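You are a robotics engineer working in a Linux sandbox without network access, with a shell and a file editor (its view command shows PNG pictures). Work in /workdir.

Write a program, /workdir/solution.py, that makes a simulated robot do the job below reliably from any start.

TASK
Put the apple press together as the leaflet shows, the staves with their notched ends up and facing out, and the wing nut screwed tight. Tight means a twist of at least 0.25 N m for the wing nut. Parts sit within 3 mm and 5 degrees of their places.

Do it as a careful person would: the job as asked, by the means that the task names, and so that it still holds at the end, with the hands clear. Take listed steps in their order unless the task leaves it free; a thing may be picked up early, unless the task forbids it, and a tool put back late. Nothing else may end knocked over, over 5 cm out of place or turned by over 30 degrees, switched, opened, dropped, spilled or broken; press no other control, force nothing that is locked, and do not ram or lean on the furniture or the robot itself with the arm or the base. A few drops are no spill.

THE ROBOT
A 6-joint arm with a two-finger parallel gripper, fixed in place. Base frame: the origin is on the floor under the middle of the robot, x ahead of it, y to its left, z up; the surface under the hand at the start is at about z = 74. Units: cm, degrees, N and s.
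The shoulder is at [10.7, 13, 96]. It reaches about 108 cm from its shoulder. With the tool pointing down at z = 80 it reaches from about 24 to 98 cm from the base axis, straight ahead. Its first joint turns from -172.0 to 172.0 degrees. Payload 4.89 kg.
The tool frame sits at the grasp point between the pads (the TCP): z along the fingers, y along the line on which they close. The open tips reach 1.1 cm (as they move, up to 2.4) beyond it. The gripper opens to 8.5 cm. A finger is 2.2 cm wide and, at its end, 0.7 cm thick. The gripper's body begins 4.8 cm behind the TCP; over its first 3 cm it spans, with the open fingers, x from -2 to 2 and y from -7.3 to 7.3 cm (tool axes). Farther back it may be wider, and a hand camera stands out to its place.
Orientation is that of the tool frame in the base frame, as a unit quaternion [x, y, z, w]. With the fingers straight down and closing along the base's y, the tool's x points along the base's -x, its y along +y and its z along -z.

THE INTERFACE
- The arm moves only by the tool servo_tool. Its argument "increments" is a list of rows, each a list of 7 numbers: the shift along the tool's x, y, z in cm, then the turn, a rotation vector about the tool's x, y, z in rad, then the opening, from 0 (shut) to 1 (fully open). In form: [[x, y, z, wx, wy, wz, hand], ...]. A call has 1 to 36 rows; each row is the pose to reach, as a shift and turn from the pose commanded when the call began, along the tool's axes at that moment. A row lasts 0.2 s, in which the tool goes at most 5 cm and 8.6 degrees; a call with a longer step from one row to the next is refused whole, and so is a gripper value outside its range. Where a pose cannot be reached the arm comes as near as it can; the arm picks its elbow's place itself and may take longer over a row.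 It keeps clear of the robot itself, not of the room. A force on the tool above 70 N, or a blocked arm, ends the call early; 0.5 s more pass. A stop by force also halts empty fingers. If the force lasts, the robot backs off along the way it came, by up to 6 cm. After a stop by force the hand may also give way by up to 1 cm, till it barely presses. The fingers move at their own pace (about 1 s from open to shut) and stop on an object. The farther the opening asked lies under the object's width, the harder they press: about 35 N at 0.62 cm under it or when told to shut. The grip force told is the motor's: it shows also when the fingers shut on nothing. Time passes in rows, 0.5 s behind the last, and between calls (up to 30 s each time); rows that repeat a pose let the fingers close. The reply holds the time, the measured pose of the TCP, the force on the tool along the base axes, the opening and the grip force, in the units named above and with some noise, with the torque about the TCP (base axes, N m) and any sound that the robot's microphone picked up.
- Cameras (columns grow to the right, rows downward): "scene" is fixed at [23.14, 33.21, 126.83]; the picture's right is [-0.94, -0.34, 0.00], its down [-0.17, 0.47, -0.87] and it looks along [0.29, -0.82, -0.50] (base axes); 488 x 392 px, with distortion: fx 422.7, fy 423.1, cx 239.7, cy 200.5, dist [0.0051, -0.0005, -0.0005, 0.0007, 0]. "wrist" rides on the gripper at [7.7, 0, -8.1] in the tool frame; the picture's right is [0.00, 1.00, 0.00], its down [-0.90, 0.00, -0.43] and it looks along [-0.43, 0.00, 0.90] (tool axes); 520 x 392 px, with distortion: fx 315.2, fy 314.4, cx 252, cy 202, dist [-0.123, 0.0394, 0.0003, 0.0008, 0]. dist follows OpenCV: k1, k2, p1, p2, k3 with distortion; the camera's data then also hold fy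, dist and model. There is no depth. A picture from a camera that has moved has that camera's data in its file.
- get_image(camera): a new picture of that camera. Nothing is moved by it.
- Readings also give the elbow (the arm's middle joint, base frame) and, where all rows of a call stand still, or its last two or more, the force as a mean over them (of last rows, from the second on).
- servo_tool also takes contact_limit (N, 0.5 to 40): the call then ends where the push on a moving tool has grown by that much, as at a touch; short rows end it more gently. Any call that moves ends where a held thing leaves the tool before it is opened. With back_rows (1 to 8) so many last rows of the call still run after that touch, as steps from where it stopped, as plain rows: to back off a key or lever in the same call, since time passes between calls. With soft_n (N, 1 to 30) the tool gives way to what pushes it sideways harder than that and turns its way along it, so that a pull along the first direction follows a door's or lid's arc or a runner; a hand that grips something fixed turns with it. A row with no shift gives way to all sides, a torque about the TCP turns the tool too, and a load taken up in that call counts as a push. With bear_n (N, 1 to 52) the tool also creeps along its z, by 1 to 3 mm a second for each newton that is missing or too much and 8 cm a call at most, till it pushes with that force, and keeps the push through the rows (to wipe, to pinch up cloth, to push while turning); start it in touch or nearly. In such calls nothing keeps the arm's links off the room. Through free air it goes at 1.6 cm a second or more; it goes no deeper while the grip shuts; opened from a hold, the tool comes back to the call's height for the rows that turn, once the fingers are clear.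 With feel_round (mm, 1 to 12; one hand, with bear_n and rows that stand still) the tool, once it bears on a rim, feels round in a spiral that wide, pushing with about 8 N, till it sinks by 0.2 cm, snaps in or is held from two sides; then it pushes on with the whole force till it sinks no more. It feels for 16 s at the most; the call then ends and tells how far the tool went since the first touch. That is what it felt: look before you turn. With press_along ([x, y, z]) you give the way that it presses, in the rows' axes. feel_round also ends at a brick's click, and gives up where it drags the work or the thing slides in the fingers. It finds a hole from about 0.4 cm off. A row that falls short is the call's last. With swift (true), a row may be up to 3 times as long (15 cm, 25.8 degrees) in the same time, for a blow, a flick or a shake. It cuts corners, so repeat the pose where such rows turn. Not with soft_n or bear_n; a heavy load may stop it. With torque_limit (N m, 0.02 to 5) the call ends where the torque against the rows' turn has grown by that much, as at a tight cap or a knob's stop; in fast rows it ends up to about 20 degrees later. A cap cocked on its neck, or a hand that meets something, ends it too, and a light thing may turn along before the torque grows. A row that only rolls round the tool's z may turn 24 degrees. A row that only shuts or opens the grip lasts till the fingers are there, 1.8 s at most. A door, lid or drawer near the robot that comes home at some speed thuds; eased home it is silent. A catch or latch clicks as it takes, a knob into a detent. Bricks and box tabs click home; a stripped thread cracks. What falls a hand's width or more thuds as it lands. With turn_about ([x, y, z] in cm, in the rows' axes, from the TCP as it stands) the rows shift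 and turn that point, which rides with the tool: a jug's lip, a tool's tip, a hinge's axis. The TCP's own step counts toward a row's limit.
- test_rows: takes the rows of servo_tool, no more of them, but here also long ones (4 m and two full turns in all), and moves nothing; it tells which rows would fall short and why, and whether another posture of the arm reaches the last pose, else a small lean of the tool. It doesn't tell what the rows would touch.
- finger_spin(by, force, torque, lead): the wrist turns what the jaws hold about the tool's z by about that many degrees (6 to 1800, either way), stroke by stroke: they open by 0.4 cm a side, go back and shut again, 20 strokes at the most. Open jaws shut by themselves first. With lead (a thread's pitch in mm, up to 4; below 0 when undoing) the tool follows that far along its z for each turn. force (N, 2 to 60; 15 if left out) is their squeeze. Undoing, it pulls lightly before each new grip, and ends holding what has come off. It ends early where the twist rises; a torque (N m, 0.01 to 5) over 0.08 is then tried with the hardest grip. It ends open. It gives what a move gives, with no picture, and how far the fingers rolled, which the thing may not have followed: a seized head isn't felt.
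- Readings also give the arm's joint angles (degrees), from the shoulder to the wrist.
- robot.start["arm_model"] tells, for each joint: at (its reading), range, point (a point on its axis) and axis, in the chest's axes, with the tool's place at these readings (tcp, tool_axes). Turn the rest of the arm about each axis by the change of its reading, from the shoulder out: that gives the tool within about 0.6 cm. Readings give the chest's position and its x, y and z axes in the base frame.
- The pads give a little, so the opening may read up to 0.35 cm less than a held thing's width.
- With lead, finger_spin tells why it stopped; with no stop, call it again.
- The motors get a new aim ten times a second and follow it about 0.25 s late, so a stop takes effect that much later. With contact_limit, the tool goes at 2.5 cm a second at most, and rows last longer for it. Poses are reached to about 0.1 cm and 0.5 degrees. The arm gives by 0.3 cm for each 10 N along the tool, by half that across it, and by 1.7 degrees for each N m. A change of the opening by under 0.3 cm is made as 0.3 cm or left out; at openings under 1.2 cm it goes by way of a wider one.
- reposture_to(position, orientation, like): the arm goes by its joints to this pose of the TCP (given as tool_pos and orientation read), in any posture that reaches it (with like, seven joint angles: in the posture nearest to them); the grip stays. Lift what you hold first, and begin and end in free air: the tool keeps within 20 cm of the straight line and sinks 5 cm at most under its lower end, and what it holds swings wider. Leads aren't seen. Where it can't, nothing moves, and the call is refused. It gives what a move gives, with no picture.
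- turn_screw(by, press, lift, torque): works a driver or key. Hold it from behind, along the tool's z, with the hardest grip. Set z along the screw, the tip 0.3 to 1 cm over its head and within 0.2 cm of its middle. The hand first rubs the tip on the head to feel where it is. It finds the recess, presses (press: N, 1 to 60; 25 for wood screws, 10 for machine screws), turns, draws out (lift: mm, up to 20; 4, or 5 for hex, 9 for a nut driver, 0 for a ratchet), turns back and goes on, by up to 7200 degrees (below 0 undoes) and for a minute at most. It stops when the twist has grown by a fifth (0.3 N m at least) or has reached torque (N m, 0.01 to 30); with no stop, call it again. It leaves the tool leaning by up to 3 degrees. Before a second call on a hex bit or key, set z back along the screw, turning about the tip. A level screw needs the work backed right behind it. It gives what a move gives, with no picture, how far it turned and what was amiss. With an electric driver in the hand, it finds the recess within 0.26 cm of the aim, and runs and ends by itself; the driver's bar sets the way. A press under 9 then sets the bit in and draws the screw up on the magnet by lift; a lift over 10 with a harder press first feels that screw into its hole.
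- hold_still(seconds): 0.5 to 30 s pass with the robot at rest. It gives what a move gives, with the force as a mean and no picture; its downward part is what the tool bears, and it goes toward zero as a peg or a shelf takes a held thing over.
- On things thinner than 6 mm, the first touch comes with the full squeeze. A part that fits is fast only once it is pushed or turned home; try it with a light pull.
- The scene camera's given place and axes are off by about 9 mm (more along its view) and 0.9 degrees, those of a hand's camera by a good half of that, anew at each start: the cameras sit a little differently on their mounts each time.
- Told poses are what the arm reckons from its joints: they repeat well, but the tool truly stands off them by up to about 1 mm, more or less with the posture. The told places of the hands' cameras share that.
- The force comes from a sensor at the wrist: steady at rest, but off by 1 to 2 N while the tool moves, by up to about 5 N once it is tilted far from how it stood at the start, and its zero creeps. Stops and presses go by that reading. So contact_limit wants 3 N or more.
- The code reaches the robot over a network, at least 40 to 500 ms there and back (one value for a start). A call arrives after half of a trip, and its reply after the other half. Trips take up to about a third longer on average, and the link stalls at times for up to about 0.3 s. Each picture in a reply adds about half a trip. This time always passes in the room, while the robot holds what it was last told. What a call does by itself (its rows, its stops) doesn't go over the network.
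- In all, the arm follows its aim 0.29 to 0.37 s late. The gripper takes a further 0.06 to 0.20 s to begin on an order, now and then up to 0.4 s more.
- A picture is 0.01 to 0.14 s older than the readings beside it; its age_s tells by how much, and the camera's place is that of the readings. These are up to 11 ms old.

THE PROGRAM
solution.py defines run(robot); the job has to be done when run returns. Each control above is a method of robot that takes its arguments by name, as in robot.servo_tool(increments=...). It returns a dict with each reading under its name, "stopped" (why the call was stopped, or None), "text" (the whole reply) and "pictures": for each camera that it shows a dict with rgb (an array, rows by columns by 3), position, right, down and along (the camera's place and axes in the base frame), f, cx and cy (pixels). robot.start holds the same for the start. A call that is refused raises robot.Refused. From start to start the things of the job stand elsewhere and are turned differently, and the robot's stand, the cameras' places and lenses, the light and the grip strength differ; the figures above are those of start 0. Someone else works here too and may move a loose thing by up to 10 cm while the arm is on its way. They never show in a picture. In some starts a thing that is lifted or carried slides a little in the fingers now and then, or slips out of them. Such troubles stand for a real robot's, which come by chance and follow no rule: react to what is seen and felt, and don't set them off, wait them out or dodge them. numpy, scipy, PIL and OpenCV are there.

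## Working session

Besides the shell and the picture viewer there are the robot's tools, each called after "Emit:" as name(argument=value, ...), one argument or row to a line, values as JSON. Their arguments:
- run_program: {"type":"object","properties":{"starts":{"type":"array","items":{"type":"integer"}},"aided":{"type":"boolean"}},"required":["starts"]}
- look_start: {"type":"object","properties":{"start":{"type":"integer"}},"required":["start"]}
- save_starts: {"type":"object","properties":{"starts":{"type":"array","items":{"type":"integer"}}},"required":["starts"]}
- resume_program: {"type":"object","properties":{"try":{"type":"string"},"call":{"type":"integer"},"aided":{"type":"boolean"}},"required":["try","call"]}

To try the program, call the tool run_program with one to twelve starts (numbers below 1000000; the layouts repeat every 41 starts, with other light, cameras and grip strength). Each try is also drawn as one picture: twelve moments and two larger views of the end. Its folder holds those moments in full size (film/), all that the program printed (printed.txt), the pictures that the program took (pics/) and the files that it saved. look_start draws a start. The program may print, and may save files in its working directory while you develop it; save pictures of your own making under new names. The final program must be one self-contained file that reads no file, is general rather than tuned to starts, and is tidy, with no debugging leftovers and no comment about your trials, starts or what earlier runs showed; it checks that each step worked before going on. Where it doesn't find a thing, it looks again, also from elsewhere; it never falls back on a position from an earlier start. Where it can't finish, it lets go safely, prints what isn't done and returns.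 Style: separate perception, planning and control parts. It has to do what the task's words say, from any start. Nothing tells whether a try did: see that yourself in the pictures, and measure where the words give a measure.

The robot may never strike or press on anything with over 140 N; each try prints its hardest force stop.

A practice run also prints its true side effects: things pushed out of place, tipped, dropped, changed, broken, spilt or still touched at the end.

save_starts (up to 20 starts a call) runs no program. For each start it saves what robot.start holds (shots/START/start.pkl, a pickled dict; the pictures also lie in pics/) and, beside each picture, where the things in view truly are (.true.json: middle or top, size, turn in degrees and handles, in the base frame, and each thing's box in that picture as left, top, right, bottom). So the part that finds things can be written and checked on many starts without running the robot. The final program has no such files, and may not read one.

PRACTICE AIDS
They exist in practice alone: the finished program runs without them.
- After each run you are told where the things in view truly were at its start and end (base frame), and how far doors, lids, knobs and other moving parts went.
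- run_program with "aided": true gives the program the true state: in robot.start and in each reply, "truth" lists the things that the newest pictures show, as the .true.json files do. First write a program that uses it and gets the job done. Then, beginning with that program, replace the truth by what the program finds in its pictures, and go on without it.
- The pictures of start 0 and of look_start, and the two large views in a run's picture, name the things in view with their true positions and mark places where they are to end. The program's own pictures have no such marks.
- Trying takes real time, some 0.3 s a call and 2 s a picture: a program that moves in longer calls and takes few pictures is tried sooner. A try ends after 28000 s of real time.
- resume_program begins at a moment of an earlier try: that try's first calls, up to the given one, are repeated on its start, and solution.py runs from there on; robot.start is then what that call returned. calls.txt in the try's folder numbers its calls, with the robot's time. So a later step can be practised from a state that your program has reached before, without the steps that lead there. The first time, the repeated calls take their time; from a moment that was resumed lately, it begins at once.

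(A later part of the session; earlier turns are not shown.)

```bash
cd /workdir; cat dev/src/e_plan*
```

```text
# =============================================================================
# Planning: the arm's joints, room to move, grasps and routes
# =============================================================================

SHOULDER = np.array([6.0, 0.0, 96.0])
UPPER_ARM, FOREARM, WRIST_SIDE, WRIST_DROP, HAND_LENGTH = 42.5, 39.22, 13.39, 10.0, 24.2
JOINT_LOW = np.array([-113.0, -85.0, 5.0, -55.0, 22.0, -172.0])
JOINT_HIGH = np.array([150.0, 105.0, 158.0, 255.0, 158.0, 172.0])
# For some swings of the first joint, the least lift of the second that keeps the arm off the robot's mast.
MAST_SWINGS = (-113, -110, -107, -104, -85, -10, 10, 20, 40, 75, 120, 150)
MAST_LIFTS = (37, 28, 0, -26, -70, -70, -39, -35, -16, -13.5, 2.5, 20)
FAR = 4.0
STAND_OFF = 9.0
SKIM = 1.5  # how far a part is lifted before it is moved sideways
BACKS = np.array([shift(z=-back) for back in (0, 2, 4.5, STAND_OFF)])


def swing_axes(swing):
    zero = np.zeros_like(swing)
    return np.stack([np.cos(swing), np.sin(swing), zero], -1), np.stack([-np.sin(swing), np.cos(swing), zero], -1)


def arm_at(joints):
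    """For rows of six joint angles: the tool's poses, and the elbow and the three wrist joints."""
    swing, lift, bend, pitch, yaw, roll = np.radians(joints).T[..., None]
    out, side = swing_axes(swing[:, 0])
    elbow = SHOULDER + UPPER_ARM * (np.sin(lift) * out + np.cos(lift) * UP)
    first = elbow + FOREARM * (np.sin(lift + bend) * out + np.cos(lift + bend) * UP)
    slope = lift + bend - pitch
    ahead = np.cos(slope) * out - np.sin(slope) * UP
    second = first + WRIST_SIDE * side
    third = second + WRIST_DROP * ahead
    z = np.cos(yaw) * side - np.sin(yaw) * (np.cos(slope) * UP + np.sin(slope) * out)
    x = -np.cos(roll) * ahead - np.sin(roll) * np.cross(z, ahead)
    poses = np.tile(np.eye(4), (len(joints), 1, 1))
    poses[:, :3] = np.stack([x, np.cross(z, x), z, third + HAND_LENGTH * z], -1)
    return poses, (elbow, first, second, third)


def joint_room(joints):
    """How far each joint is from the ends of its range."""
    room = np.minimum(joints - JOINT_LOW, JOINT_HIGH - joints)
    room[:, 1] = np.minimum(room[:, 1], joints[:, 1] - np.interp(joints[:, 0], MAST_SWINGS, MAST_LIFTS))
    return room


def joints_for(poses, slack=0):
    """The joint angles, elbow up, for each of the tool's poses; NaN where one is out of range by more than a slack."""
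    x, z = poses[:, :3, 0], poses[:, :3, 2]
    third = poses[:, :3, 3] - HAND_LENGTH * z - SHOULDER
    with np.errstate(invalid="ignore", divide="ignore"):
        swing = np.arctan2(third[:, 1], third[:, 0]) - np.arcsin(WRIST_SIDE / np.hypot(third[:, 0], third[:, 1]))
        out, side = swing_axes(swing)
        ahead = unit(np.cross(z, side))
        first = third - WRIST_DROP * ahead
        along, up = (first * out).sum(1), first[:, 2]
        bend = np.arccos((along ** 2 + up ** 2 - UPPER_ARM ** 2 - FOREARM ** 2) / (2 * UPPER_ARM * FOREARM))
        lift = np.arctan2(along, up) - np.arctan2(FOREARM * np.sin(bend), UPPER_ARM + FOREARM * np.cos(bend))
        slope = np.arctan2(-ahead[:, 2], (ahead * out).sum(1))
        roll = np.arctan2(-(x * np.cross(z, ahead)).sum(1), -(x * ahead).sum(1))
        joints = np.degrees(np.c_[swing, lift, bend, lift + bend - slope, np.arccos((z * side).sum(1)), roll])
        joints[~(joint_room(joints) > -slack).all(1)] = np.nan
    return joints


def strain(joints):
    """How near each posture is to the ends of the joints' ranges."""
    return (np.clip(1 - joint_room(joints) / [12, 10, 30, 30, 28, 12], 0, 1) ** 2).sum(1)


def arm_balls(joints):
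    """Balls that cover the arm behind the gripper, and how far they and the hand keep from the robot itself."""
    poses, (elbow, first, second, third) = arm_at(joints)
    side, z = (second - first) / WRIST_SIDE, poses[:, :3, 2]

    def chain(a, b, count):
        return a[:, None] + (b - a)[:, None] * np.linspace(0, 1, count)[:, None]

    upper = chain(SHOULDER + 13.8 * side, elbow + 13.8 * side, 8)
    fore = chain(elbow, first, 9)
    wrist = np.concatenate([chain(first - 2 * side, second, 4), chain(second, third, 3)], 1)
    hand = chain(third - 2 * z, third + 9 * z, 4)
    balls = np.concatenate([upper, fore, wrist, hand], 1)
    radii = np.repeat([6.5, 5.0, 7.6, 5.0, 4.8], [8, 8, 1, 7, 4])
    corners = np.array([(8.2, 0, -10.3), (0, 5, -7), (0, -5, -7), (0, 0, 0), (-3.5, 0, -10.5), (0, 0, -12)])
    outer = np.concatenate([corners @ poses[:, :3, :3].swapaxes(1, 2) + poses[:, None, :3, 3], hand], 1)
    column = np.broadcast_to(SHOULDER + np.outer(np.arange(-40, 8, 6), UP), (len(joints), 8, 3))
    inner = np.concatenate([upper, fore, column], 1)
    apart = np.linalg.norm(outer[:, :, None] - inner[:, None], axis=-1)
    apart -= np.repeat([3.0, 4.5], [6, 4])[:, None] + np.repeat([7.0, 5.0, 11.0], [8, 9, 8])
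    return balls, radii, apart.min((1, 2))


class Cloud:
    """Points on the skin of some solids, in bunches, for quick tests of distance."""

    def __init__(self, solids, spacing=1.0):
        points = np.concatenate([solid.skin(spacing) for solid in solids])
        bunches = [points[np.unique(np.round(points / 0.35), axis=0, return_index=True)[1]]]
        while len(bunches[0]) > 40:
            ordered = [bunch[np.argsort(bunch[:, np.ptp(bunch, axis=0).argmax()])] for bunch in bunches]
            bunches = [half for bunch in ordered for half in np.array_split(bunch, 2)]
        self.points = np.array([np.resize(bunch, (len(bunches[0]), 3)) for bunch in bunches])
        self.centres = (self.points.min(1) + self.points.max(1)) / 2
        self.radii = np.linalg.norm(self.points - self.centres[:, None], axis=2).max(1)

    def distance(self, poses, things):
        """For each pose of the cloud, its distance to the nearest of the things, up to FAR."""
        least = np.full(len(poses), FAR)
        for thing in things:
            local = (inverse(thing.pose) @ poses)[:, :3].swapaxes(1, 2)
            rough = thing.shape.distance(self.centres @ local[:, :3] + local[:, 3:])
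            bound = np.minimum(least, (rough + self.radii).min(1) + 1e-6)
            pose, bunch = np.nonzero(rough - self.radii < bound[:, None])
            fine = thing.shape.distance(self.points[bunch] @ local[pose, :3] + local[pose, 3:])
            np.minimum.at(least, pose, fine.min(1))
        return least


@functools.lru_cache(None)
def hand_cloud(opening):
    return Cloud(make_hand(opening).bulk)


@functools.lru_cache(None)
def shape_cloud(shape):
    return Cloud(shape.bulk)


def room_between(part, other):
    return shape_cloud(part.shape).distance(part.pose[None], [other])[0]


TABLE_TOP = Thing(Shape("table", "table", [box((-300, 300), (-300, 300), (-50, 0))]), flat(0, 0))


def clearances(poses, opening, things, own=()):
    """For each pose of the tool: its joints, the room between robot and things, and that to the table and own.

    The room is below zero where the pose is out of reach.
    """
    joints = joints_for(poses)
    room, under = np.full((2, len(poses)), -1.0)
    live = np.nonzero(~np.isnan(joints[:, 0]))[0]
    cloud = hand_cloud(round(min(opening, WIDEST), 1))
    under[live] = cloud.distance(poses[live], [TABLE_TOP, *own])
    live = live[under[live] > -0.5]
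    if len(live):
        balls, radii, least = arm_balls(joints[live])
        least = np.where(least > 0, FAR, -1)
        for thing in [TABLE_TOP, *things]:
            least = np.minimum(least, (thing.shape.distance(carry(inverse(thing.pose), balls)) - radii).min(1))
        room[live] = np.minimum(least, cloud.distance(poses[live], things))
    return joints, room, under


Grasp = namedtuple("Grasp", "pose width cost berth", defaults=[2.4])


def pinches(lowest, closing, down, width, tilts, cost=0.0, best=0.0):
    """Grasps that close along an axis, leaning about it from down, with the pads reaching as far as lowest."""
    closing, down = np.array(closing, float), np.array(down, float)
    across = np.cross(closing, down)
    grasps = []
    for tilt, sign in itertools.product(tilts, (1, -1)):
        s, c = np.sin(np.radians(tilt)), np.cos(np.radians(tilt))
        z, y = c * down - s * across, sign * closing
        tip = lowest - 1.1 * abs(s) * down - 1.2 * s * across
        pose = frame(np.c_[np.cross(y, z), y, z], tip - tip_reach(width) * z)
        grasps.append(Grasp(pose, width, cost + (abs(abs(tilt) - best) / 30) ** 2))
    return grasps


def either_side(heights, depth, closing, down, *details):
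    """Pinches at some heights of a part that lies on one side or the other, reaching a depth past its axis."""
    return [grasp for height in heights for way in (down, -down)
            for grasp in pinches(height * UP + depth * way, closing, way, *details)]


def camera_low(grasps):
    """The grasps in which the camera is on the lower side of the hand, and sees what hangs under it."""
    return [grasp for grasp in grasps if grasp.pose[2, 0] < 0]


def both_ways(*tilts):
    return sorted({sign * tilt for tilt in tilts for sign in (1, -1)})


def spins(step_degrees):
    return np.array([turn("z", angle) for angle in np.arange(0, 360, step_degrees)])


class Handling:
    """How a part may be held.

    grasps are for putting it on the press, others only for setting it down elsewhere, upright or else
    in one of the tilts; turns leave it looking the same; it comes down on its place from the height entry.
    In cramped places each grasp may also be made with the fingers less far apart.
    """

    def __init__(self, grasps, others, turns, entry, tilts=()):
        cramped = [grasp._replace(cost=grasp.cost + 2, berth=0.9) for grasp in grasps + others]
        self.grasps, self.turns, self.entry, self.tilts = grasps + others + cramped, turns, entry, tilts
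        self.final = np.arange(len(self.grasps)) < len(grasps)


X, Y, Z = np.eye(3)
RIM_PINCHES = [grasp._replace(berth=6.8) for grasp in pinches((0, 2.8, SIEVE_TOP / 2), Z, -Y, SIEVE_TOP, (0,), 2.0)]
HANDLING = {
    STAVE: Handling(
        camera_low(pinches((STAVE_HEAD, 0, 8.9), X, -Z, 1.05, both_ways(8, 16, 24, 32, 40), best=24)),
        pinches((STAVE_HEAD, 0, 8.9), X, -Z, 1.05, both_ways(0, 52, 64, 76), 0.3)
        + pinches((0, 0, 7.8), Y, -Z, 3.8, both_ways(0, 12, 24, 36, 48, 60, 72, 84), 0.3)
        + either_side([7.0], 0.48, Y, X, 3.8, both_ways(0, 20, 35, 45, 55), 0.3, 45)
        + either_side([1.3, 3.0, 5.0, 9.3], 0.48, Y, X, 3.8, both_ways(0, 22, 45), 1.0, 22)
        + either_side([2.0, 5.5], 0.6, X, Y, 1.4, both_ways(0, 25, 50), 1.0)
        + either_side([5.5], -0.7, X, Y, 1.4, both_ways(0, 15, 30), 1.5)
        + pinches((0, 0, 2.0), X, Z, 1.4, both_ways(0, 25, 50), 1.0)
        + pinches((0, 0, 1.7), Y, Z, 3.8, both_ways(0, 20, 40, 60, 75), 2.0)
        + pinches((STAVE_HEAD, 0, 9.4), Y, -Z, 3.8, both_ways(0, 20, 40, 60, 72), 2.0),
        spins(360), RING_TOP - FLOOR, [turn("y", 90), turn("y", -90), turn("x", 90), turn("x", -90)]),
    STRAINER: Handling(
        pinches((0, 0, 0.6), X, -Z, 2.4, (32, 38, 44, 50, 56), best=38),
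        pinches((0, 0, 0.6), X, -Z, 2.4, (0, 15, 64)) + RIM_PINCHES,
        spins(15), SPINDLE_TOP - FLOOR, [turn("x", 45)]),
    HOOP: Handling(
        pinches((8.3, 0, 0.2), Y, -Z, 1.35, (0, -12, -24, -36, -48), best=12), [], spins(180), 2.5),
    FOLLOWER: Handling(
        pinches((0, 0, 7.0), X, -Z, 2.95, (20, 28, 36, 44, 52), best=24),
        pinches((0, 0, 6.0), X, -Z, 2.95, (0, 20, 40, 55, 65, 72, 80, 88, 100, 113, 130)), spins(15), 14.5,
        [FOLLOWER_ON_SIDE]),
    BLOCK: Handling(
        pinches((0, 0, 0.5), Y, -Z, 4.2, both_ways(0, 12, 24, 36, 48)),
        pinches((0, 0.5, 1.17), Z, -Y, 2.35, both_ways(0, 20), 2.0), spins(180), 5.3, [turn("x", 48), turn("x", 132)]),
    COLLAR: Handling(
        pinches((0, 0, 0.15), X, -Z, 3.7, (0, 12, 24, 36)),
        pinches((0, 0, 0.15), X, -Z, 3.7, (48, 56)), spins(15), 2.9),
    NUT: Handling(
        pinches((0, 0, 1.0), X, -Z, NUT_SPAN, (0,)),
        either_side([2.06], 1.03, X, Y, NUT_SPAN, both_ways(0, 30, 38, 45, 52), 0.0, 45)
        + either_side([1.55], 1.03, X, Y, NUT_SPAN, both_ways(38, 45, 52), 2.0, 45)
        + either_side([1.0], 0.55, Z, Y, 2.0, (0,), 2.0)
        + pinches((0, 0, 2.9), X, Z, NUT_SPAN, both_ways(0, 20), 2.0) + pinches((0, 0, 1.8), Y, Z, 2.3, (0,), 2.0),
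        spins(180), SPINDLE_TOP - THREAD_START, [turn("x", 90), turn("x", -90), turn("x", 180)]),
}


def jaws_round(grasp, taking):
    """The opening with which the hand comes to a part or leaves it."""
    return min(grasp.width + (grasp.berth if taking else min(grasp.berth, 1.2)), WIDEST)


def pinned(shape, pose, things):
    """Whether something overhangs a part, so that it can't be lifted straight up."""
    room = shape_cloud(shape).distance(np.array([raised(pose, height) for height in (0, 1.2, 2.5)]), things)
    return room.min() < min(room[0], 0) - 0.35


def grasp_costs(shape, pose, things, shunned, taking, rise, usable):
    """For each usable grasp and each turn of a part at this pose, the cost of taking or leaving it there.

    Poses of the tool like those shunned cost more, and none is tried a third time for taking.
    """
    handling = HANDLING[shape]
    costs = np.full((len(handling.grasps), len(handling.turns)), np.inf)
    if taking and rise and pinned(shape, pose, things):
        return costs
    rises = np.array([shift(z=height) for height in np.linspace(0, rise, int(rise / 2.5) + 2)[1:]])
    for width, berth in {(grasp.width, grasp.berth) for grasp in handling.grasps}:
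        chosen = [k for k, grasp in enumerate(handling.grasps)
                  if usable[k] and (grasp.width, grasp.berth) == (width, berth)]
        if not chosen:
            continue
        tools = (pose @ handling.turns @ np.array([handling.grasps[k].pose for k in chosen])[:, None]).reshape(-1, 4, 4)
        opening = jaws_round(handling.grasps[chosen[0]], taking)
        stages = [(np.eye(4), back, opening, [Thing(shape, pose)]) for back in BACKS]
        stages += [(up, np.eye(4), width, []) for up in rises]
        live, worst = np.arange(len(tools)), np.zeros(len(tools))
        for up, back, jaws, own in stages:
            joints, room, under = clearances(up @ tools[live] @ back, jaws, things, own)
            if own and not back[2, 3]:
                first = np.full((len(tools), 6), np.nan)
                first[live] = joints
            cost = 2 * strain(joints) + 4 * np.clip(1 - room / 2, 0, 1) ** 2 + 6 * (room < 0.25)
            worst[live] = np.maximum(worst[live], cost)
            live = live[(room > 0.25 * (berth > 1)) & (under > 0.08) & (np.abs(joints - first[live]).max(1) < 90)]
        found = np.full(len(tools), np.inf)
        found[live] = worst[live]
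        failures = sum((np.linalg.norm((tools - other)[:, :3, 3], axis=1) < 2.5)
                       & ((tools * other)[:, :3, :3].sum((1, 2)) > 2.85) for other in shunned)
        costs[chosen] = np.where(taking & (failures > 1), np.inf, found + 4 * failures).reshape(len(chosen), -1)
< truncated lines 292-386 >
...0] - SHOULDER[0]))


def survey_views(middle):
    """Views from high above anything on the table, on arcs about the robot either side of a bearing."""
    arcs = [(33, 124, 72, side) for side in (-22, 9, 40)]
    arcs += [(radius, 122, 66, side) for radius, side in ((56, 38), (68, 24), (56, 10), (68, -4), (56, -18), (68, -30))]
    views = []
    for radius, height, dip, side in arcs:
        heading = max(middle + side, -90)
        views.append(view_of(carry(flat(*SHOULDER[:2], heading, 0), (radius, 0, height)), 0, heading, dip))
    return views


def views_near(point, distance, heading, dip, things, held):
    """Views of a point that are in easy reach and well clear of things, those most like the one asked for first."""
    options = list(itertools.product((0, 6, 12, 20), (0, -25, 25, -50, 50, -80, 80, 180), (0, -12, 12, -24)))
    poses = np.array([view_of(point, distance + far, heading + side, dip + up) for far, side, up in options])
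    joints, rooms = loaded_clearances(poses, WIDEST, things, held)
    cost = np.where(rooms.min(0) > 3.5, np.abs(options) @ [0.08, 0.02, 0.05] + 3 * strain(joints), np.inf)
    return poses[np.argsort(cost)[:np.isfinite(cost).sum()]]


Move = namedtuple("Move", "grasp hold target entry final cost")
EASY = 6.0


def turned(move, spin):
    """The same move of the hand for a part that is turned by the inverse of a spin about its own axis."""
    return move._replace(hold=spin @ move.hold, target=move.target @ inverse(spin))


def levelling(part):
    """The turn about its axis that levels the wings of a nut on its side, which rests at any small roll."""
    if part.shape is not NUT or abs(part.pose[2, 2]) > 0.5:
        return np.eye(4)
    return turn("z", wrap(np.degrees(np.arctan2(-part.pose[2, 0], part.pose[2, 1])), 180))


def cut_off(part, things):
    """Whether the things leave no easy way to take a part."""
    every = np.ones(len(HANDLING[part.shape].grasps), bool)
    return grasp_costs(part.shape, part.pose @ levelling(part), things, (), True, 2.5, every).min() > EASY


def peril(points, table):
    """The cost of handling a part at these points, so near to the table's edge."""
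    return (np.clip(table.distance(points) + 29, 0, None) / 5.5) ** 2


def drawn_in(start, goal, opening, things, held, table):
    """The tool's path that draws a load inward from near the table's edge, as low as the things about it allow."""
    rays, path = circle(1, count=24)[:, None] * np.arange(0, 25, 1.5)[:, None], start[None]
    lengths = np.linalg.norm(rays, axis=2)
    for rise in (0, 0, 2.5, 6):
        top = raised(path[-1], start[2, 3] + rise - path[-1][2, 3])
        points = carry(top, held.middle) + rays
        onward = np.linalg.norm((points - carry(goal, held.middle))[..., :2], axis=2)
        cost = np.where(lengths <= onward[0, 0], peril(points, table) + (lengths + onward) / 8, np.inf)
        enough = cost[0, 0] - 2
        if cost.min() > enough:
            break
        poses = np.array([shift(*way) @ top for way in rays.reshape(-1, 3)])
        joints, rooms = loaded_clearances(poses, opening, things, held)
        free = (rooms > np.minimum(SKIM - 0.2, rooms[:, :1] - 0.2 + 0.2 * lengths.ravel())).all(0)
        free = np.logical_and.accumulate((free & np.isfinite(joints[:, 0])).reshape(cost.shape), 1)
        cost = np.where(free, cost + strain(joints).reshape(cost.shape), np.inf)
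        if cost.min() < enough:
            path = np.concatenate([path, straight(path[-1], top, 1.2), straight(top, poses[cost.argmin()], 1.2)])
    return path


def carries(start, goal, opening, things, held, table):
    """Yields free paths for a load, first those that keep it low until it is well inside the table's edge."""
    inward = drawn_in(start, goal, opening, things, held, table)
    if len(inward) > 1 and passable(inward, opening, things, held, SKIM - 0.5):
        for path in itertools.islice(routes(inward[-1], goal, opening, things, held), 2):
            yield np.concatenate([inward, path])
    yield from routes(start, goal, opening, things, held)


def spots_for(shape, things, table, source, press):
    """Yields places with free table round them, each with its cost, the cheapest first.

    Good ones are in easy reach, well off the edge, and near to both a source and the press.
    """
    points = grid(np.arange(-20, 100, 3.0), np.arange(-90, 90, 3.0), [TABLE + 1]).reshape(-1, 3)
    points = points[(table.distance(points) < -shape.radius - 3) & (bearing(points) > -95)]
    low, high = room_at(points, things), room_at(points + 8 * UP, things)
    cost = ((np.linalg.norm((points - SHOULDER)[:, :2], axis=1) - 62) / 13) ** 2 + peril(points, table)
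    cost += np.clip(14 - np.minimum(low + 4, high), 0, None) ** 2 / 20
    cost += np.linalg.norm(points - source, axis=1) / 15 + np.linalg.norm(points - press, axis=1) / 25
    cost[np.minimum(low, high) < shape.radius + 2] = np.inf
    least = cost.min(initial=np.inf)
    while np.isfinite(cost.min(initial=np.inf)):
        spot = points[cost.argmin()]
        yield spot, cost.min() - least
        cost[np.linalg.norm(points - spot, axis=1) < 9] = np.inf


def overhead(shape, place):
    """How far above its place a part hangs clear of the press."""
    return max(HANDLING[shape].entry, TABLE + FLOOR + STAVE_HEIGHT - place[2, 3]) + 1.5


class Planner:
    """Plans the moves of parts of one shape toward their places."""

    def __init__(self, shape, places, things, table, shunned):
        self.shape, self.places, self.things, self.table, self.shunned = shape, places, things, table, shunned
        self.handling = HANDLING[shape]
        self.every = np.ones(len(self.handling.grasps), bool)

    def costs(self, pose, part, taking, rise, usable):
        others = [thing for thing in self.things if thing is not part]
        return grasp_costs(self.shape, pose, others, self.shunned, taking, rise, usable)

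    def mounting(self, part):
        return [self.costs(place, part, False, overhead(self.shape, place), self.handling.final)
                for place in self.places]

    def cheapest(self, taking, targets, leaving, onward, final):
        """The move with the least cost of taking, leaving and going on from there."""
        total = taking.min(1) + np.min(leaving, 2) + np.reshape(onward, (-1, 1))
        target, k = np.unravel_index(total.argmin(), total.shape)
        start, end = self.handling.turns[taking[k].argmin()], self.handling.turns[leaving[target][k].argmin()]
        grasp, entry = self.handling.grasps[k], self.handling.entry if final else 0.5
        return Move(grasp, start @ grasp.pose, targets[target] @ end @ inverse(start), entry, final, total.min())

    def direct(self, part):
        """The best way to take a part straight to one of the places."""
        taking = self.costs(part.pose, part, True, 2.5, self.handling.final)
        return self.cheapest(taking, self.places, self.mounting(part), 0, True)

    def stops(self, spots, tilts, part, usable, finishing):
        """Poses of rest on some spots, the cost of each grasp there, and that of going on from each."""
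        span = 360 if tilts else 360 / len(self.handling.turns)
        poses = [flat(*spot[:2], heading, 0) @ resting(self.shape, tilt)
                 for spot, _ in spots for heading in np.arange(0, span, 20) for tilt in tilts or [np.eye(4)]]
        there = [self.costs(pose, part, True, 2.5, usable) for pose in poses]
        onward = np.minimum((np.min(there, 2) + finishing).min(1), 3 * EASY)
        return poses, there, onward + EASY / 2 + np.repeat([cost for _, cost in spots], len(poses) // len(spots))

    def detour(self, taking, part=None):
        """The best way, if there is one, to a free spot on the table from which the part can be taken anew.

        The part is stood upright, or failing that laid down so that it can be stood up or mounted next.
        """
        others = [thing for thing in self.things if thing is not part]
        press = self.places[0][:3, 3]
        source = part.middle if part else press
        spots = list(itertools.islice(spots_for(self.shape, others, self.table, source, press), 12))
        if not spots or np.isinf(taking.min()):
            return []

        def best(batches, *details):
            moves = []
            for batch in filter(None, batches):
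                moves.append(self.cheapest(taking, *self.stops(batch, *details), False))
                if moves[-1].cost < 3 * EASY:
                    break
            return sorted([move for move in moves if np.isfinite(move.cost)], key=lambda move: move.cost)[:1]

        mounting = np.min(self.mounting(part), (0, 2))
        usable = np.isfinite(taking.min(1)) | self.handling.final
        upright = best([spots[k:k + 3] for k in (0, 3, 6, 9)], (), part, usable, mounting)
        if upright or not self.handling.tilts:
            return upright
        _, there, onward = self.stops(spots[:6], (), part, self.every, mounting)
        finishing = np.minimum(mounting, (np.min(there, 2) + onward[:, None]).min(0))
        return best([spots[k:k + 2] for k in (0, 2, 4)], self.handling.tilts, part, self.every, finishing)

    def fetch(self, parts):
        """The part that is best taken next, and its move."""
        options = [(part, self.direct(part)) for part in parts]
        for part, move in sorted(options, key=lambda option: option[1].cost):
            if min(option[1].cost for option in options) > EASY + (len(options) > len(parts)) * 2 * EASY:
                options += [(part, move) for move in self.shift_aside(part)]
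        return min(options, key=lambda option: option[1].cost)

    def shift_aside(self, part):
        """The move, if there is one, that takes a part to a free spot."""
        roll = levelling(part)
        moves = self.detour(self.costs(part.pose @ roll, part, True, 2.5, self.every), part)
        return [turned(move, roll) for move in moves]

    def set_aside(self, move):
        """The move, if there is one, that puts the part in the hand down on the table."""
        taking = np.array([[0 if grasp is move.grasp else np.inf] for grasp in self.handling.grasps])
        return [other._replace(hold=move.hold, target=other.target @ other.hold @ inverse(move.hold))
                for other in self.detour(taking)]

    def swing_back(self, part):
        """The grasp and the tool's path, if there are any, that turn a mounted part about the spindle to its place."""
        place = self.places[0] @ like_turn(self.shape, self.places[0], part.pose)
        costs = sum(self.costs(pose, part, True, 0, self.every) for pose in (part.pose, place))
        k, spin = np.unravel_index(costs.argmin(), costs.shape)
        grasp, poses = self.handling.grasps[k], np.r_[part.pose[None], straight(part.pose, place, 1.0)]
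        return [(grasp, poses @ self.handling.turns[spin] @ grasp.pose)] if np.isfinite(costs.min()) else []


def scoops(part, things):
    """Moves that take a strainer which stands on its hub: one finger goes under the rim, and tips it up in closing."""
    edge, moves = shift(0, -HUB_RADIUS, HUB_TOP), []
    for grasp, spin in itertools.product(RIM_PINCHES, spins(15)):
        hold = spin @ edge @ turn("x", -29) @ inverse(edge) @ grasp.pose
        joints, room, under = clearances(part.pose @ hold @ BACKS, jaws_round(grasp, True), things, [part])
        if room.min() > 0.5 and under.min() > 0.1:
            moves.append(Move(grasp, hold, part.pose, 0.5, False, strain(joints).max() - room.min() / FAR))
    return sorted(moves, key=lambda move: move.cost)


def ways_out(part, things, table):
    """The shifts that a hemmed-in part has room for, on the table and in reach; first those that free it most."""
    cloud, every, found = shape_cloud(part.shape), np.ones(len(HANDLING[part.shape].grasps), bool), []
    for way in np.r_[circle(5, count=24), circle(10, count=24)]:
        poses = np.array([shift(*share * way) @ part.pose for share in np.linspace(0, 1, 9)])
        room = cloud.distance(poses, things)
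        before, after = np.linalg.norm((poses[[0, -1], :3, 3] - SHOULDER)[:, :2], axis=1)
        safe = after < max(before, 88) and table.distance(part.middle + way) < -10
        if safe and room.min() > min(room[0] - 0.25, 0.5):
            cost = grasp_costs(part.shape, poses[-1] @ levelling(part), things, (), True, 2.5, every).min()
            found.append((min(cost, 2 * EASY) - room[-1] - room.min() + peril(part.middle + way, table), way))
    return [way for _, way in sorted(found, key=lambda pair: pair[0])]


def draggable(part):
    """Whether a part is slid by pressing on its disc, which is nearer than its far side, and not by a push."""
    return part.shape is FOLLOWER and lean_of(part.pose) < 5


def pushes(part, things, table):
    """Yields the tool's poses before and after a stroke that slides a part out with the shut fingertips."""
    leans = [(0, 0), *itertools.product((15, 30, 45, 58), range(0, 360, 15))]
    tools = np.concatenate([turn("z", toward) @ turn("x", 180 + lean) @ spins(30) for lean, toward in leans])
    tools = tools @ shift(z=-tip_reach(0))
    sag = -(tools[:, 2] @ np.c_[make_hand(0).corners, np.ones(len(make_hand(0).corners))].T).min(1)
    skin = carry(part.pose, shape_cloud(part.shape).points).reshape(-1, 3) - part.middle
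    for way in ways_out(part, things, table):
        ahead = unit(way)
        if draggable(part):
            behind, height, stroke, least = 1.6 - DISC_RADIUS, TABLE + DISC_TOP + 0.4, way, -1
        else:
            behind = -(skin @ ahead)[np.abs(skin @ np.cross(UP, ahead)) < 1.5].min() + 1.7
            height, stroke, least = max(part.middle[2] - 0.8, TABLE + 0.3), way + ahead, -0.2
        starts = shift(*part.middle[:2] - behind * ahead[:2], height) @ tools
        starts[:, 2, 3] += sag
        starts = starts[starts[:, :3, 2] @ ahead > least]
        cost = 1 + starts[:, 2, 2]
        for share, back in [*itertools.product((0, 1), (0, 2, 4.5, STAND_OFF)), (0.25, 0), (0.5, 0), (0.75, 0)]:
            poses = shift(*share * stroke) @ starts @ shift(z=-back)
            joints, room, under = clearances(poses, 0, things, [part] * (share == 0))
            cost = cost + strain(joints) + np.clip(1 - room / 2, 0, 1) ** 2
            free = (room > 0.2) & (under > 0.15)
            starts, cost = starts[free], cost[free]
        if len(starts):
            yield starts[cost.argmin()], shift(*stroke) @ starts[cost.argmin()]


def like_turn(shape, pose, other):
    """The turn that leaves a shape looking the same and brings its pose nearest to another."""
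    turns = HANDLING[shape].turns
    turns = spins(1) if len(turns) > 2 else turns
    return turns[(pose @ turns * other)[:, :3, :3].sum((1, 2)).argmax()]


def adapted(move, part, planned):
    """The move for a part whose pose is now better known, with the hand as near as may be to the planned pose."""
    return turned(move, like_turn(part.shape, part.pose, planned @ inverse(move.hold)))
```

```bash
cd /workdir; sed -n 1,330p dev/src/g_job*
```

```text
# =============================================================================
# The job
# =============================================================================

STEPS = [STRAINER, *[STAVE] * 8, HOOP, FOLLOWER, BLOCK, COLLAR, NUT]
SEATS = {STRAINER: FLOOR, HOOP: FLOOR + STAVE_SHOULDER, FOLLOWER: 5.4, BLOCK: 14.6, COLLAR: 17.0, NUT: THREAD_START}
NUT_SEAT = 18.2
TIGHT = 0.42
TRIES, SEARCHES = 20, 3

# The offsets at which a part is tried in its place; each LOOK begins with a new picture.
LOOK = np.zeros((1, 3))
PROBES = np.r_[LOOK, LOOK, circle(0.18, count=4)[[1, 3, 0, 2]], LOOK, circle(0.33, count=8)[[2, 6, 1, 5, 3, 7, 0, 4]]]

# From where to look at a point: degrees round from the robot's side, and degrees below level.
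SIDES = ((-65, 62), (65, 62), (160, 75), (0, 45))
BASE_SIDES = ((-95, 70), (0, 50), (95, 70))
SEARCH_SIDES = ((-40, 55), (40, 55), (-130, 72), (120, 72))


class Bench:
    """What stands where on the table, and the looking that keeps this true."""

    def __init__(self, arm):
        self.arm, self.base, self.table = arm, None, None
        self.mounted, self.loose, self.scenery, self.clutter = [], [], [], []

    def things(self, without=None):
        known = [self.base, *self.mounted, *self.loose, *self.scenery]
        return [thing for thing in known if thing and thing is not without]

    def obstacles(self, without=None):
        return self.things(without) + self.clutter

    def missing(self):
        """The shape of each part that is not accounted for."""
        known = [thing.shape for thing in [*self.mounted, *self.loose, self.arm.load] if thing]
        return [shape for k, shape in enumerate(STEPS) if STEPS[:k].count(shape) >= known.count(shape)]

    def places(self, shape):
        """The poses on the press that a part of this shape can be put to."""
        if shape is NUT:
            return raised(self.base.pose, SEATS[NUT]) @ spins(30)[:6]
        if shape is not STAVE:
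            return [raised(self.base.pose, SEATS[shape]) @ turn("z", 90)]
        pockets = self.base.pose @ spins(45) @ shift(STAVE_MIDDLE, 0, FLOOR)
        pockets = np.array([pose for pose in pockets if all(gap(pose, part.pose)[0] > 1 for part in self.mounted)])
        room = np.min([shape_cloud(STAVE).distance(raised(pockets, height), self.loose) for height in (0, 8)], 0)
        return pockets[room > 0.3] if (room > 0.3).any() else pockets

    def built_up(self, shape):
        """The fixed things, with the press as it will stand by the time the last part of a shape is taken."""
        last = len(STEPS) - 1 - STEPS[::-1].index(shape)
        later = [Thing(kind, place) for kind in set(STEPS[len(self.mounted):last]) for place in self.places(kind)]
        return [self.base, *self.mounted, *later, *self.scenery, *self.clutter]

    def travel(self, goal, opening=None):
        """Takes the hand to a pose by a free route; returns whether there was one."""
        arm = self.arm
        if np.isnan(joints_for(arm.aim[None])).any():
            log("NOTE eased", joints_for(arm.aim[None], 30))  #D
            arm.feel_toward(eased(arm.aim), 0.5, 6)
        opening = None if arm.load else opening
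        task = arm.aim, goal, max(arm.opening, opening or 0), self.obstacles()
        for path in itertools.islice(carries(*task, arm.load, self.table) if arm.load else routes(*task), 5):
            log("NOTE path refused", arm.robot.test_rows(increments=arm.rows(path[np.unique(np.linspace(0, len(path) - 1, 30).astype(int))]))["text"][:300]) if arm.load and not arm.can_follow(path) else 0  #D
            if arm.can_follow(path):
                arm.jaws = opening or arm.jaws
                arm.fly(path)
                return True
        return False

    def look_at(self, point, distance, side, dip):
        for view in views_near(point, distance, bearing(point) + side, dip, self.obstacles(), self.arm.load)[:8]:
            if self.travel(view, WIDEST):
                return [self.arm.picture()]
        return []

    def look_round(self, point, distance, sides=SIDES):
        point = np.r_[point[:2], TABLE + 3]
        return [picture for side, dip in sides for picture in self.look_at(point, distance, side, dip)]

    def survey(self, middle):
        """Looks over the whole table about a bearing, and finds all things; returns whether the base is among them."""
        arm, pictures = self.arm, []
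        arm.glide(aloft(arm.aim, 114), 4)
        for side in (0, 45, -45):
            pictures += [arm.picture() for view in survey_views(middle + side) if self.travel(view, WIDEST)]
            arm.eye.learn_told(pictures)
            arm.eye.balance(pictures)
            if self.meet_base(pictures):
                break
        else:
            return False
        volume = Volume(pictures, *AREA)
        self.scenery += find(HOLDER, volume, pictures, self.things())
        for shape in LOOKS:
            if shape in STEPS:
                self.loose += find(shape, volume, pictures, self.things(), STEPS.count(shape))
        self.table = table_in(pictures)
        self.search(self.base.middle)
        self.clutter = [Thing(Clutter(pictures, self.things(), self.table), np.eye(4))]
        return True

    def meet_base(self, pictures):
        """Finds the base, adds close pictures of it, and by them finds how the camera sits on the hand."""
        volume = Volume(pictures, *AREA, cell=1.0)
        for pose in volume.candidates(BASE, resting(BASE), ALL_WAYS, 2):
            self.base, self.arm.eye.mount = Thing(BASE, pose), self.arm.eye.told
            fit(self.base, in_view(self.base, pictures), reaches=(14, 10, 6, 4, 3), calibrate=True)
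            self.scenery = find(LEAFLET, volume, pictures, [self.base], least=0.2)
            centre = carry(self.base.pose, 5 * UP)
            close = [picture for side, dip in BASE_SIDES for picture in self.look_at(centre, 33, side, dip)]
            pictures[:0] = close
            if self.calibrate(pictures, close) > 0.5:
                return True
        return False

    def calibrate(self, pictures, close):
        """Fits the base and the camera's mount, from farther afield if need be; returns the share seen in place."""
        for reaches in ((12, 8, 5, 3), (20, 14, 8, 5, 3), (32, 20, 12, 8, 5, 3), (20, 12, 8, 5, 3)):
            fit(self.base, in_view(self.base, pictures), reaches=reaches, calibrate=True)
            self.base = best_fit(BASE, self.base.pose @ spins(45), close, reaches=(3, 2))[0]
            share = fit(self.base, in_view(self.base, pictures), reaches=(3, 2, 2), calibrate=True)
            log("base %.2f" % share)  #D
            if share > 0.8:
                break
        return share

    def follow_base(self):
        """Finds the base again; what is mounted goes with it."""
        pictures, base = self.look_round(self.base.pose[:3, 3], 40), self.base
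        volume = Volume(pictures, base.middle[:2] - 30, base.middle[:2] + 30)
        starts = [base.pose]
        for pose in volume.candidates(BASE, resting(BASE), ALL_WAYS, 1):
            starts += list(best_fit(BASE, [pose], pictures, reaches=(10, 6, 3))[0].pose @ spins(45))
        seen = best_fit(BASE, starts, pictures, self.scenery, (6, 3, 2))[0]
        for _ in range(2):
            change = seen.pose @ inverse(base.pose)
            for thing in [base, *self.mounted]:
                thing.pose = change @ thing.pose
            fit(seen, pictures or [self.arm.picture()], reaches=(3, 2), others=self.things(base))
        log("  base again", base.pose[:2, 3], heading_of(base.pose))  #D
        return pictures

    def take_stock(self, point, pictures):
        """Strikes off the parts that the pictures don't show where they were, and hunts for all missing ones."""
        near = [part for part in self.loose if np.linalg.norm((part.middle - point)[:2]) < 28]
        gone = [part for part in near if belied(part, pictures, self.things(part), 0.45)]
        self.loose = [part for part in self.loose if part not in gone]
        for shape in self.missing() if pictures else ():
            keep("hunt", shape, pictures, self.things(), point)  #D
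            part = Hunt(shape, pictures, self.things(), point, self.clutter).result(self.places(shape))
            if part and part.askew:
                closer = self.look_round(part.middle, 28 + max(part.middle[2] - TABLE - 3, 0))
                keep("hunt", shape, closer + pictures, self.things(), part.middle)  #D
                part = Hunt(shape, closer + pictures, self.things(), part.middle, self.clutter).result([part.pose])
                part = None if not closer or part and belied(part, closer, self.things(), 0.4) else part
            if part and self.table.distance(part.middle) < 0:
                log("  found", shape.name, true_near(part))  #D
                (self.mounted if self.in_place(part) else self.loose).append(part)

    def in_place(self, part):
        """Whether a part whose turn it is sits in a place on the press."""
        if part.shape is NUT or part.shape is not STEPS[len(self.mounted)]:
            return False
        gaps = [gap(place @ like_turn(part.shape, place, part.pose), part.pose) for place in self.places(part.shape)]
        return any(distance < 0.25 and angle < 3 for distance, angle in gaps)

    def review(self, point):
        """Brings the knowledge of things about a point up to date."""
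        if np.linalg.norm((point - self.base.middle)[:2]) < 18:
            self.take_stock(point, self.follow_base())
        else:
            self.take_stock(point, self.look_round(point, 42))

    def search(self, point, shapes=STEPS):
        """Looks about a point in ever wider rings, for as long as a part of these shapes is missing."""
        for spot in point + np.r_[np.zeros((1, 3)), circle(28, count=6), circle(56, count=12)]:
            if set(self.missing()) & set(shapes) and self.table.distance(spot) < 0:
                self.take_stock(spot, self.look_round(spot, 48, SEARCH_SIDES))

    def confirm(self, part, pictures):
        """Whether the last picture shows the part about where it was; all of them then refine its pose."""
        look, others, shape = LOOKS[part.shape], self.things(part), part.shape
        if part.askew:
            seen = best_fit(shape, [part.pose], part.askew + pictures, others, (3, 2), part.play)[0]
            share = 1 - belied(seen, pictures[-1:], others, 0.35)
        else:
            poses = [spun(part.pose, shape, degrees) for degrees in look.spins]
            seen, share = best_fit(shape, poses, pictures[-1:], others, look.reaches)
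            if len(pictures) > 1 and np.linalg.norm(seen.middle - part.middle) < 0.5:
                seen = best_fit(shape, [part.pose, seen.pose], pictures, others, (3, 2))[0]
        log("  confirm %.2f" % share, off(part.pose, seen.pose))  #D
        if share > 0.42:
            part.pose = seen.pose
        else:  #D
            overlay("%04d_lost" % self.arm.reading["t"], pictures[-1], [seen], others=others)  #D
        return share > 0.42

    def sight_base(self, picture):
        """The change of pose that takes the base to where the picture shows it."""
        seen, others = Thing(BASE, self.base.pose), self.things(self.base)
        fit(seen, [picture], UNMOVED, others=others)
        log("  base", off(self.base.pose, seen.pose)[[0, 1, 5]])  #D
        overlay("%04d_base" % picture.time, picture, [seen], others=others)  #D
        if gap(seen.pose, self.base.pose)[0] > 0.4 or belied(seen, [picture], others, 0.25):
            raise Setback("the base is not where it was", self.base.middle)
        return seen.pose @ inverse(self.base.pose)

    def astray(self):
        """Looks at the press; returns the mounted parts that have swung about the spindle, and those not seen."""
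        pictures = self.look_round(self.base.pose[:3, 3], 45, SIDES[:2])
        lengthwise = [part for part in self.mounted if part.shape in (HOOP, BLOCK)]
        for part in lengthwise:
            part.pose = swung(part, pictures, self.things(part))
        angles = [wrap(heading_of(part.pose) - heading_of(self.places(part.shape)[0]), 180) for part in lengthwise]
        return ([part for part, angle in zip(lengthwise, angles) if abs(angle) > 2.5],
                [part for part in self.mounted if belied(part, pictures, self.things(part), 0.15)])


class Job:
    """The steps of the leaflet, each tried again until it is seen and felt to have worked."""

    def __init__(self, robot):
        self.robot, self.arm = robot, Arm(robot)
        self.bench = Bench(self.arm)
        self.move, self.shunned, self.doubts, self.twist = None, [], [], 0.0

    def planner(self, shape):
        return Planner(shape, self.bench.places(shape), self.bench.obstacles(), self.bench.table, self.shunned)

    def options(self, parts, foresight):
        """Yields the moves that could come next, the most urgent first.

        With foresight, parts that the growing press would cut off are fetched nearer.  Then comes the best
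        move for one of the parts whose turn it is, and last the moves that clear their neighbours away.
        """
        for part in self.bench.loose if foresight else ():
            if cut_off(part, self.bench.built_up(part.shape)):
                log("NOTE cut off", part.shape.name)  #D
                yield from ((part, move) for move in self.planner(part.shape).shift_aside(part))
        part, move = self.planner(parts[0].shape).fetch(parts)
        if np.isfinite(move.cost):
            yield part, move
        for part, other in itertools.product(parts, self.bench.loose):
            needed = room_between(part, other) + 1
            for move in self.planner(other.shape).shift_aside(other) if other not in parts and needed < FAR else ():
                if room_between(part, Thing(other.shape, move.target)) > needed:
                    yield other, move

    def choose(self, parts, foresight):
        """The next part to take and a move for it that has a free route, or None."""
        bench = self.bench
        for _ in range(6):
            part, move = next(self.options(parts, foresight), (None, None))
            if not part:
                break
            log(part.shape.name, part.middle, "cost %.1f" % move.cost, move.final, "lean %.0f" % (180 - lean_of(part.pose @ move.hold)))  #D
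            start = raised(part.pose, SKIM) @ move.hold
            goal = raised(move.target, self.height_over(part.shape, move)) @ move.hold
            held = Thing(part.shape, inverse(move.hold))
            if next(routes(start, goal, move.grasp.width, bench.obstacles(part), held), None) is not None:
                return part, move
            self.shunned += [part.pose @ move.hold, move.target @ move.hold]
        return None

    def scoop(self, part):
        """Takes a strainer that lies upside down by its rim, if there is a way; returns whether it is held."""
        for move in scoops(part, self.bench.obstacles(part)):
            if all(gap(part.pose @ move.hold, other)[1] > 25 for other in self.shunned):
                log("NOTE scoop", (part.pose @ move.hold)[:3, 2:].T)  #D
                self.take(part, move)
                hold = like_turn(STRAINER, np.eye(4), self.move.hold @ inverse(move.grasp.pose)) @ move.grasp.pose
                self.move, self.arm.load.pose = move._replace(hold=hold), inverse(hold)
                return True
        return False

    def nudge(self, parts):
        """Slides one of the parts, none of which can be gripped where it lies, to where it has more room."""
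        arm, bench = self.arm, self.bench
        arm.set_jaws(0)
        for part in parts:
            untried = (push for push in pushes(part, bench.obstacles(part), bench.table)
                       if all(gap(push[0], other)[0] > 2 for other in self.shunned))
            for start, end in itertools.islice(untried, 4):
                if bench.travel(start @ shift(z=-STAND_OFF)):
                    log("NOTE nudge", part.shape.name, part.middle, (end - start)[:3, 3], start[:3, 2])  #D
                    bench.loose.remove(part)
                    way, met = (end - start)[:3, 3], arm.feel_toward(start, 0.5, 5)
                    if met or (arm.drag(way) if draggable(part) else arm.feel_toward(end, 0.5, 5)):
                        self.shunned.append(start)
                    say(arm, "pushed %s" % off(end, arm.pose))  #D
                    arm.glide(between(arm.aim, start, 0.05) @ shift(z=-STAND_OFF))
                    return bench.review(part.middle + way)
        raise Setback(f"found no way to move the {parts[0].shape.name}", parts[0].middle)

    @staticmethod
    def height_over(shape, move):
        return overhead(shape, move.target) if move.final else 2.0

    def approach(self, part, move):
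        """Brings the open hand round a part, looking twice on the way; returns the move as it is then."""
        arm, planned, pictures = self.arm, part.pose @ move.hold, []
        for back in (4.0, 0.0):
            pictures.append(arm.picture())
            if not self.bench.confirm(part, pictures):
                self.bench.loose.remove(part)
                raise Setback(f"the {part.shape.name} is not where it was", part.middle)
            move = adapted(move, part, planned)
            goal = part.pose @ move.hold
            if gap(planned, goal)[0] > 1.0 or gap(planned, goal)[1] > 10:
                raise Setback(f"the {part.shape.name} stands otherwise than was thought")
            if arm.feel_toward(goal @ shift(z=-back), 0.5, 6) and gap(arm.pose, goal)[0] > 0.35:
                raise Setback(f"the hand met something on its way to the {part.shape.name}", part.middle)
        return move

    def take(self, part, move):
        """Grips a part and lifts it."""
        arm, planned, jaws = self.arm, part.pose @ move.hold, jaws_round(move.grasp, True)
        clear = planned @ shift(z=-STAND_OFF)
        if not self.bench.travel(clear, jaws):
            self.shunned.append(planned)
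            raise Setback(f"found no way to the {part.shape.name}")
        try:
            move = self.approach(part, move)
            slack = to_twist(inverse(arm.pose) @ part.pose @ move.hold) * [1, 0, 1, 0, 1, 0]
            arm.set_jaws(0)
            say(arm, "shut")  #D
            if abs(arm.opening - move.grasp.width) > 0.5:
```

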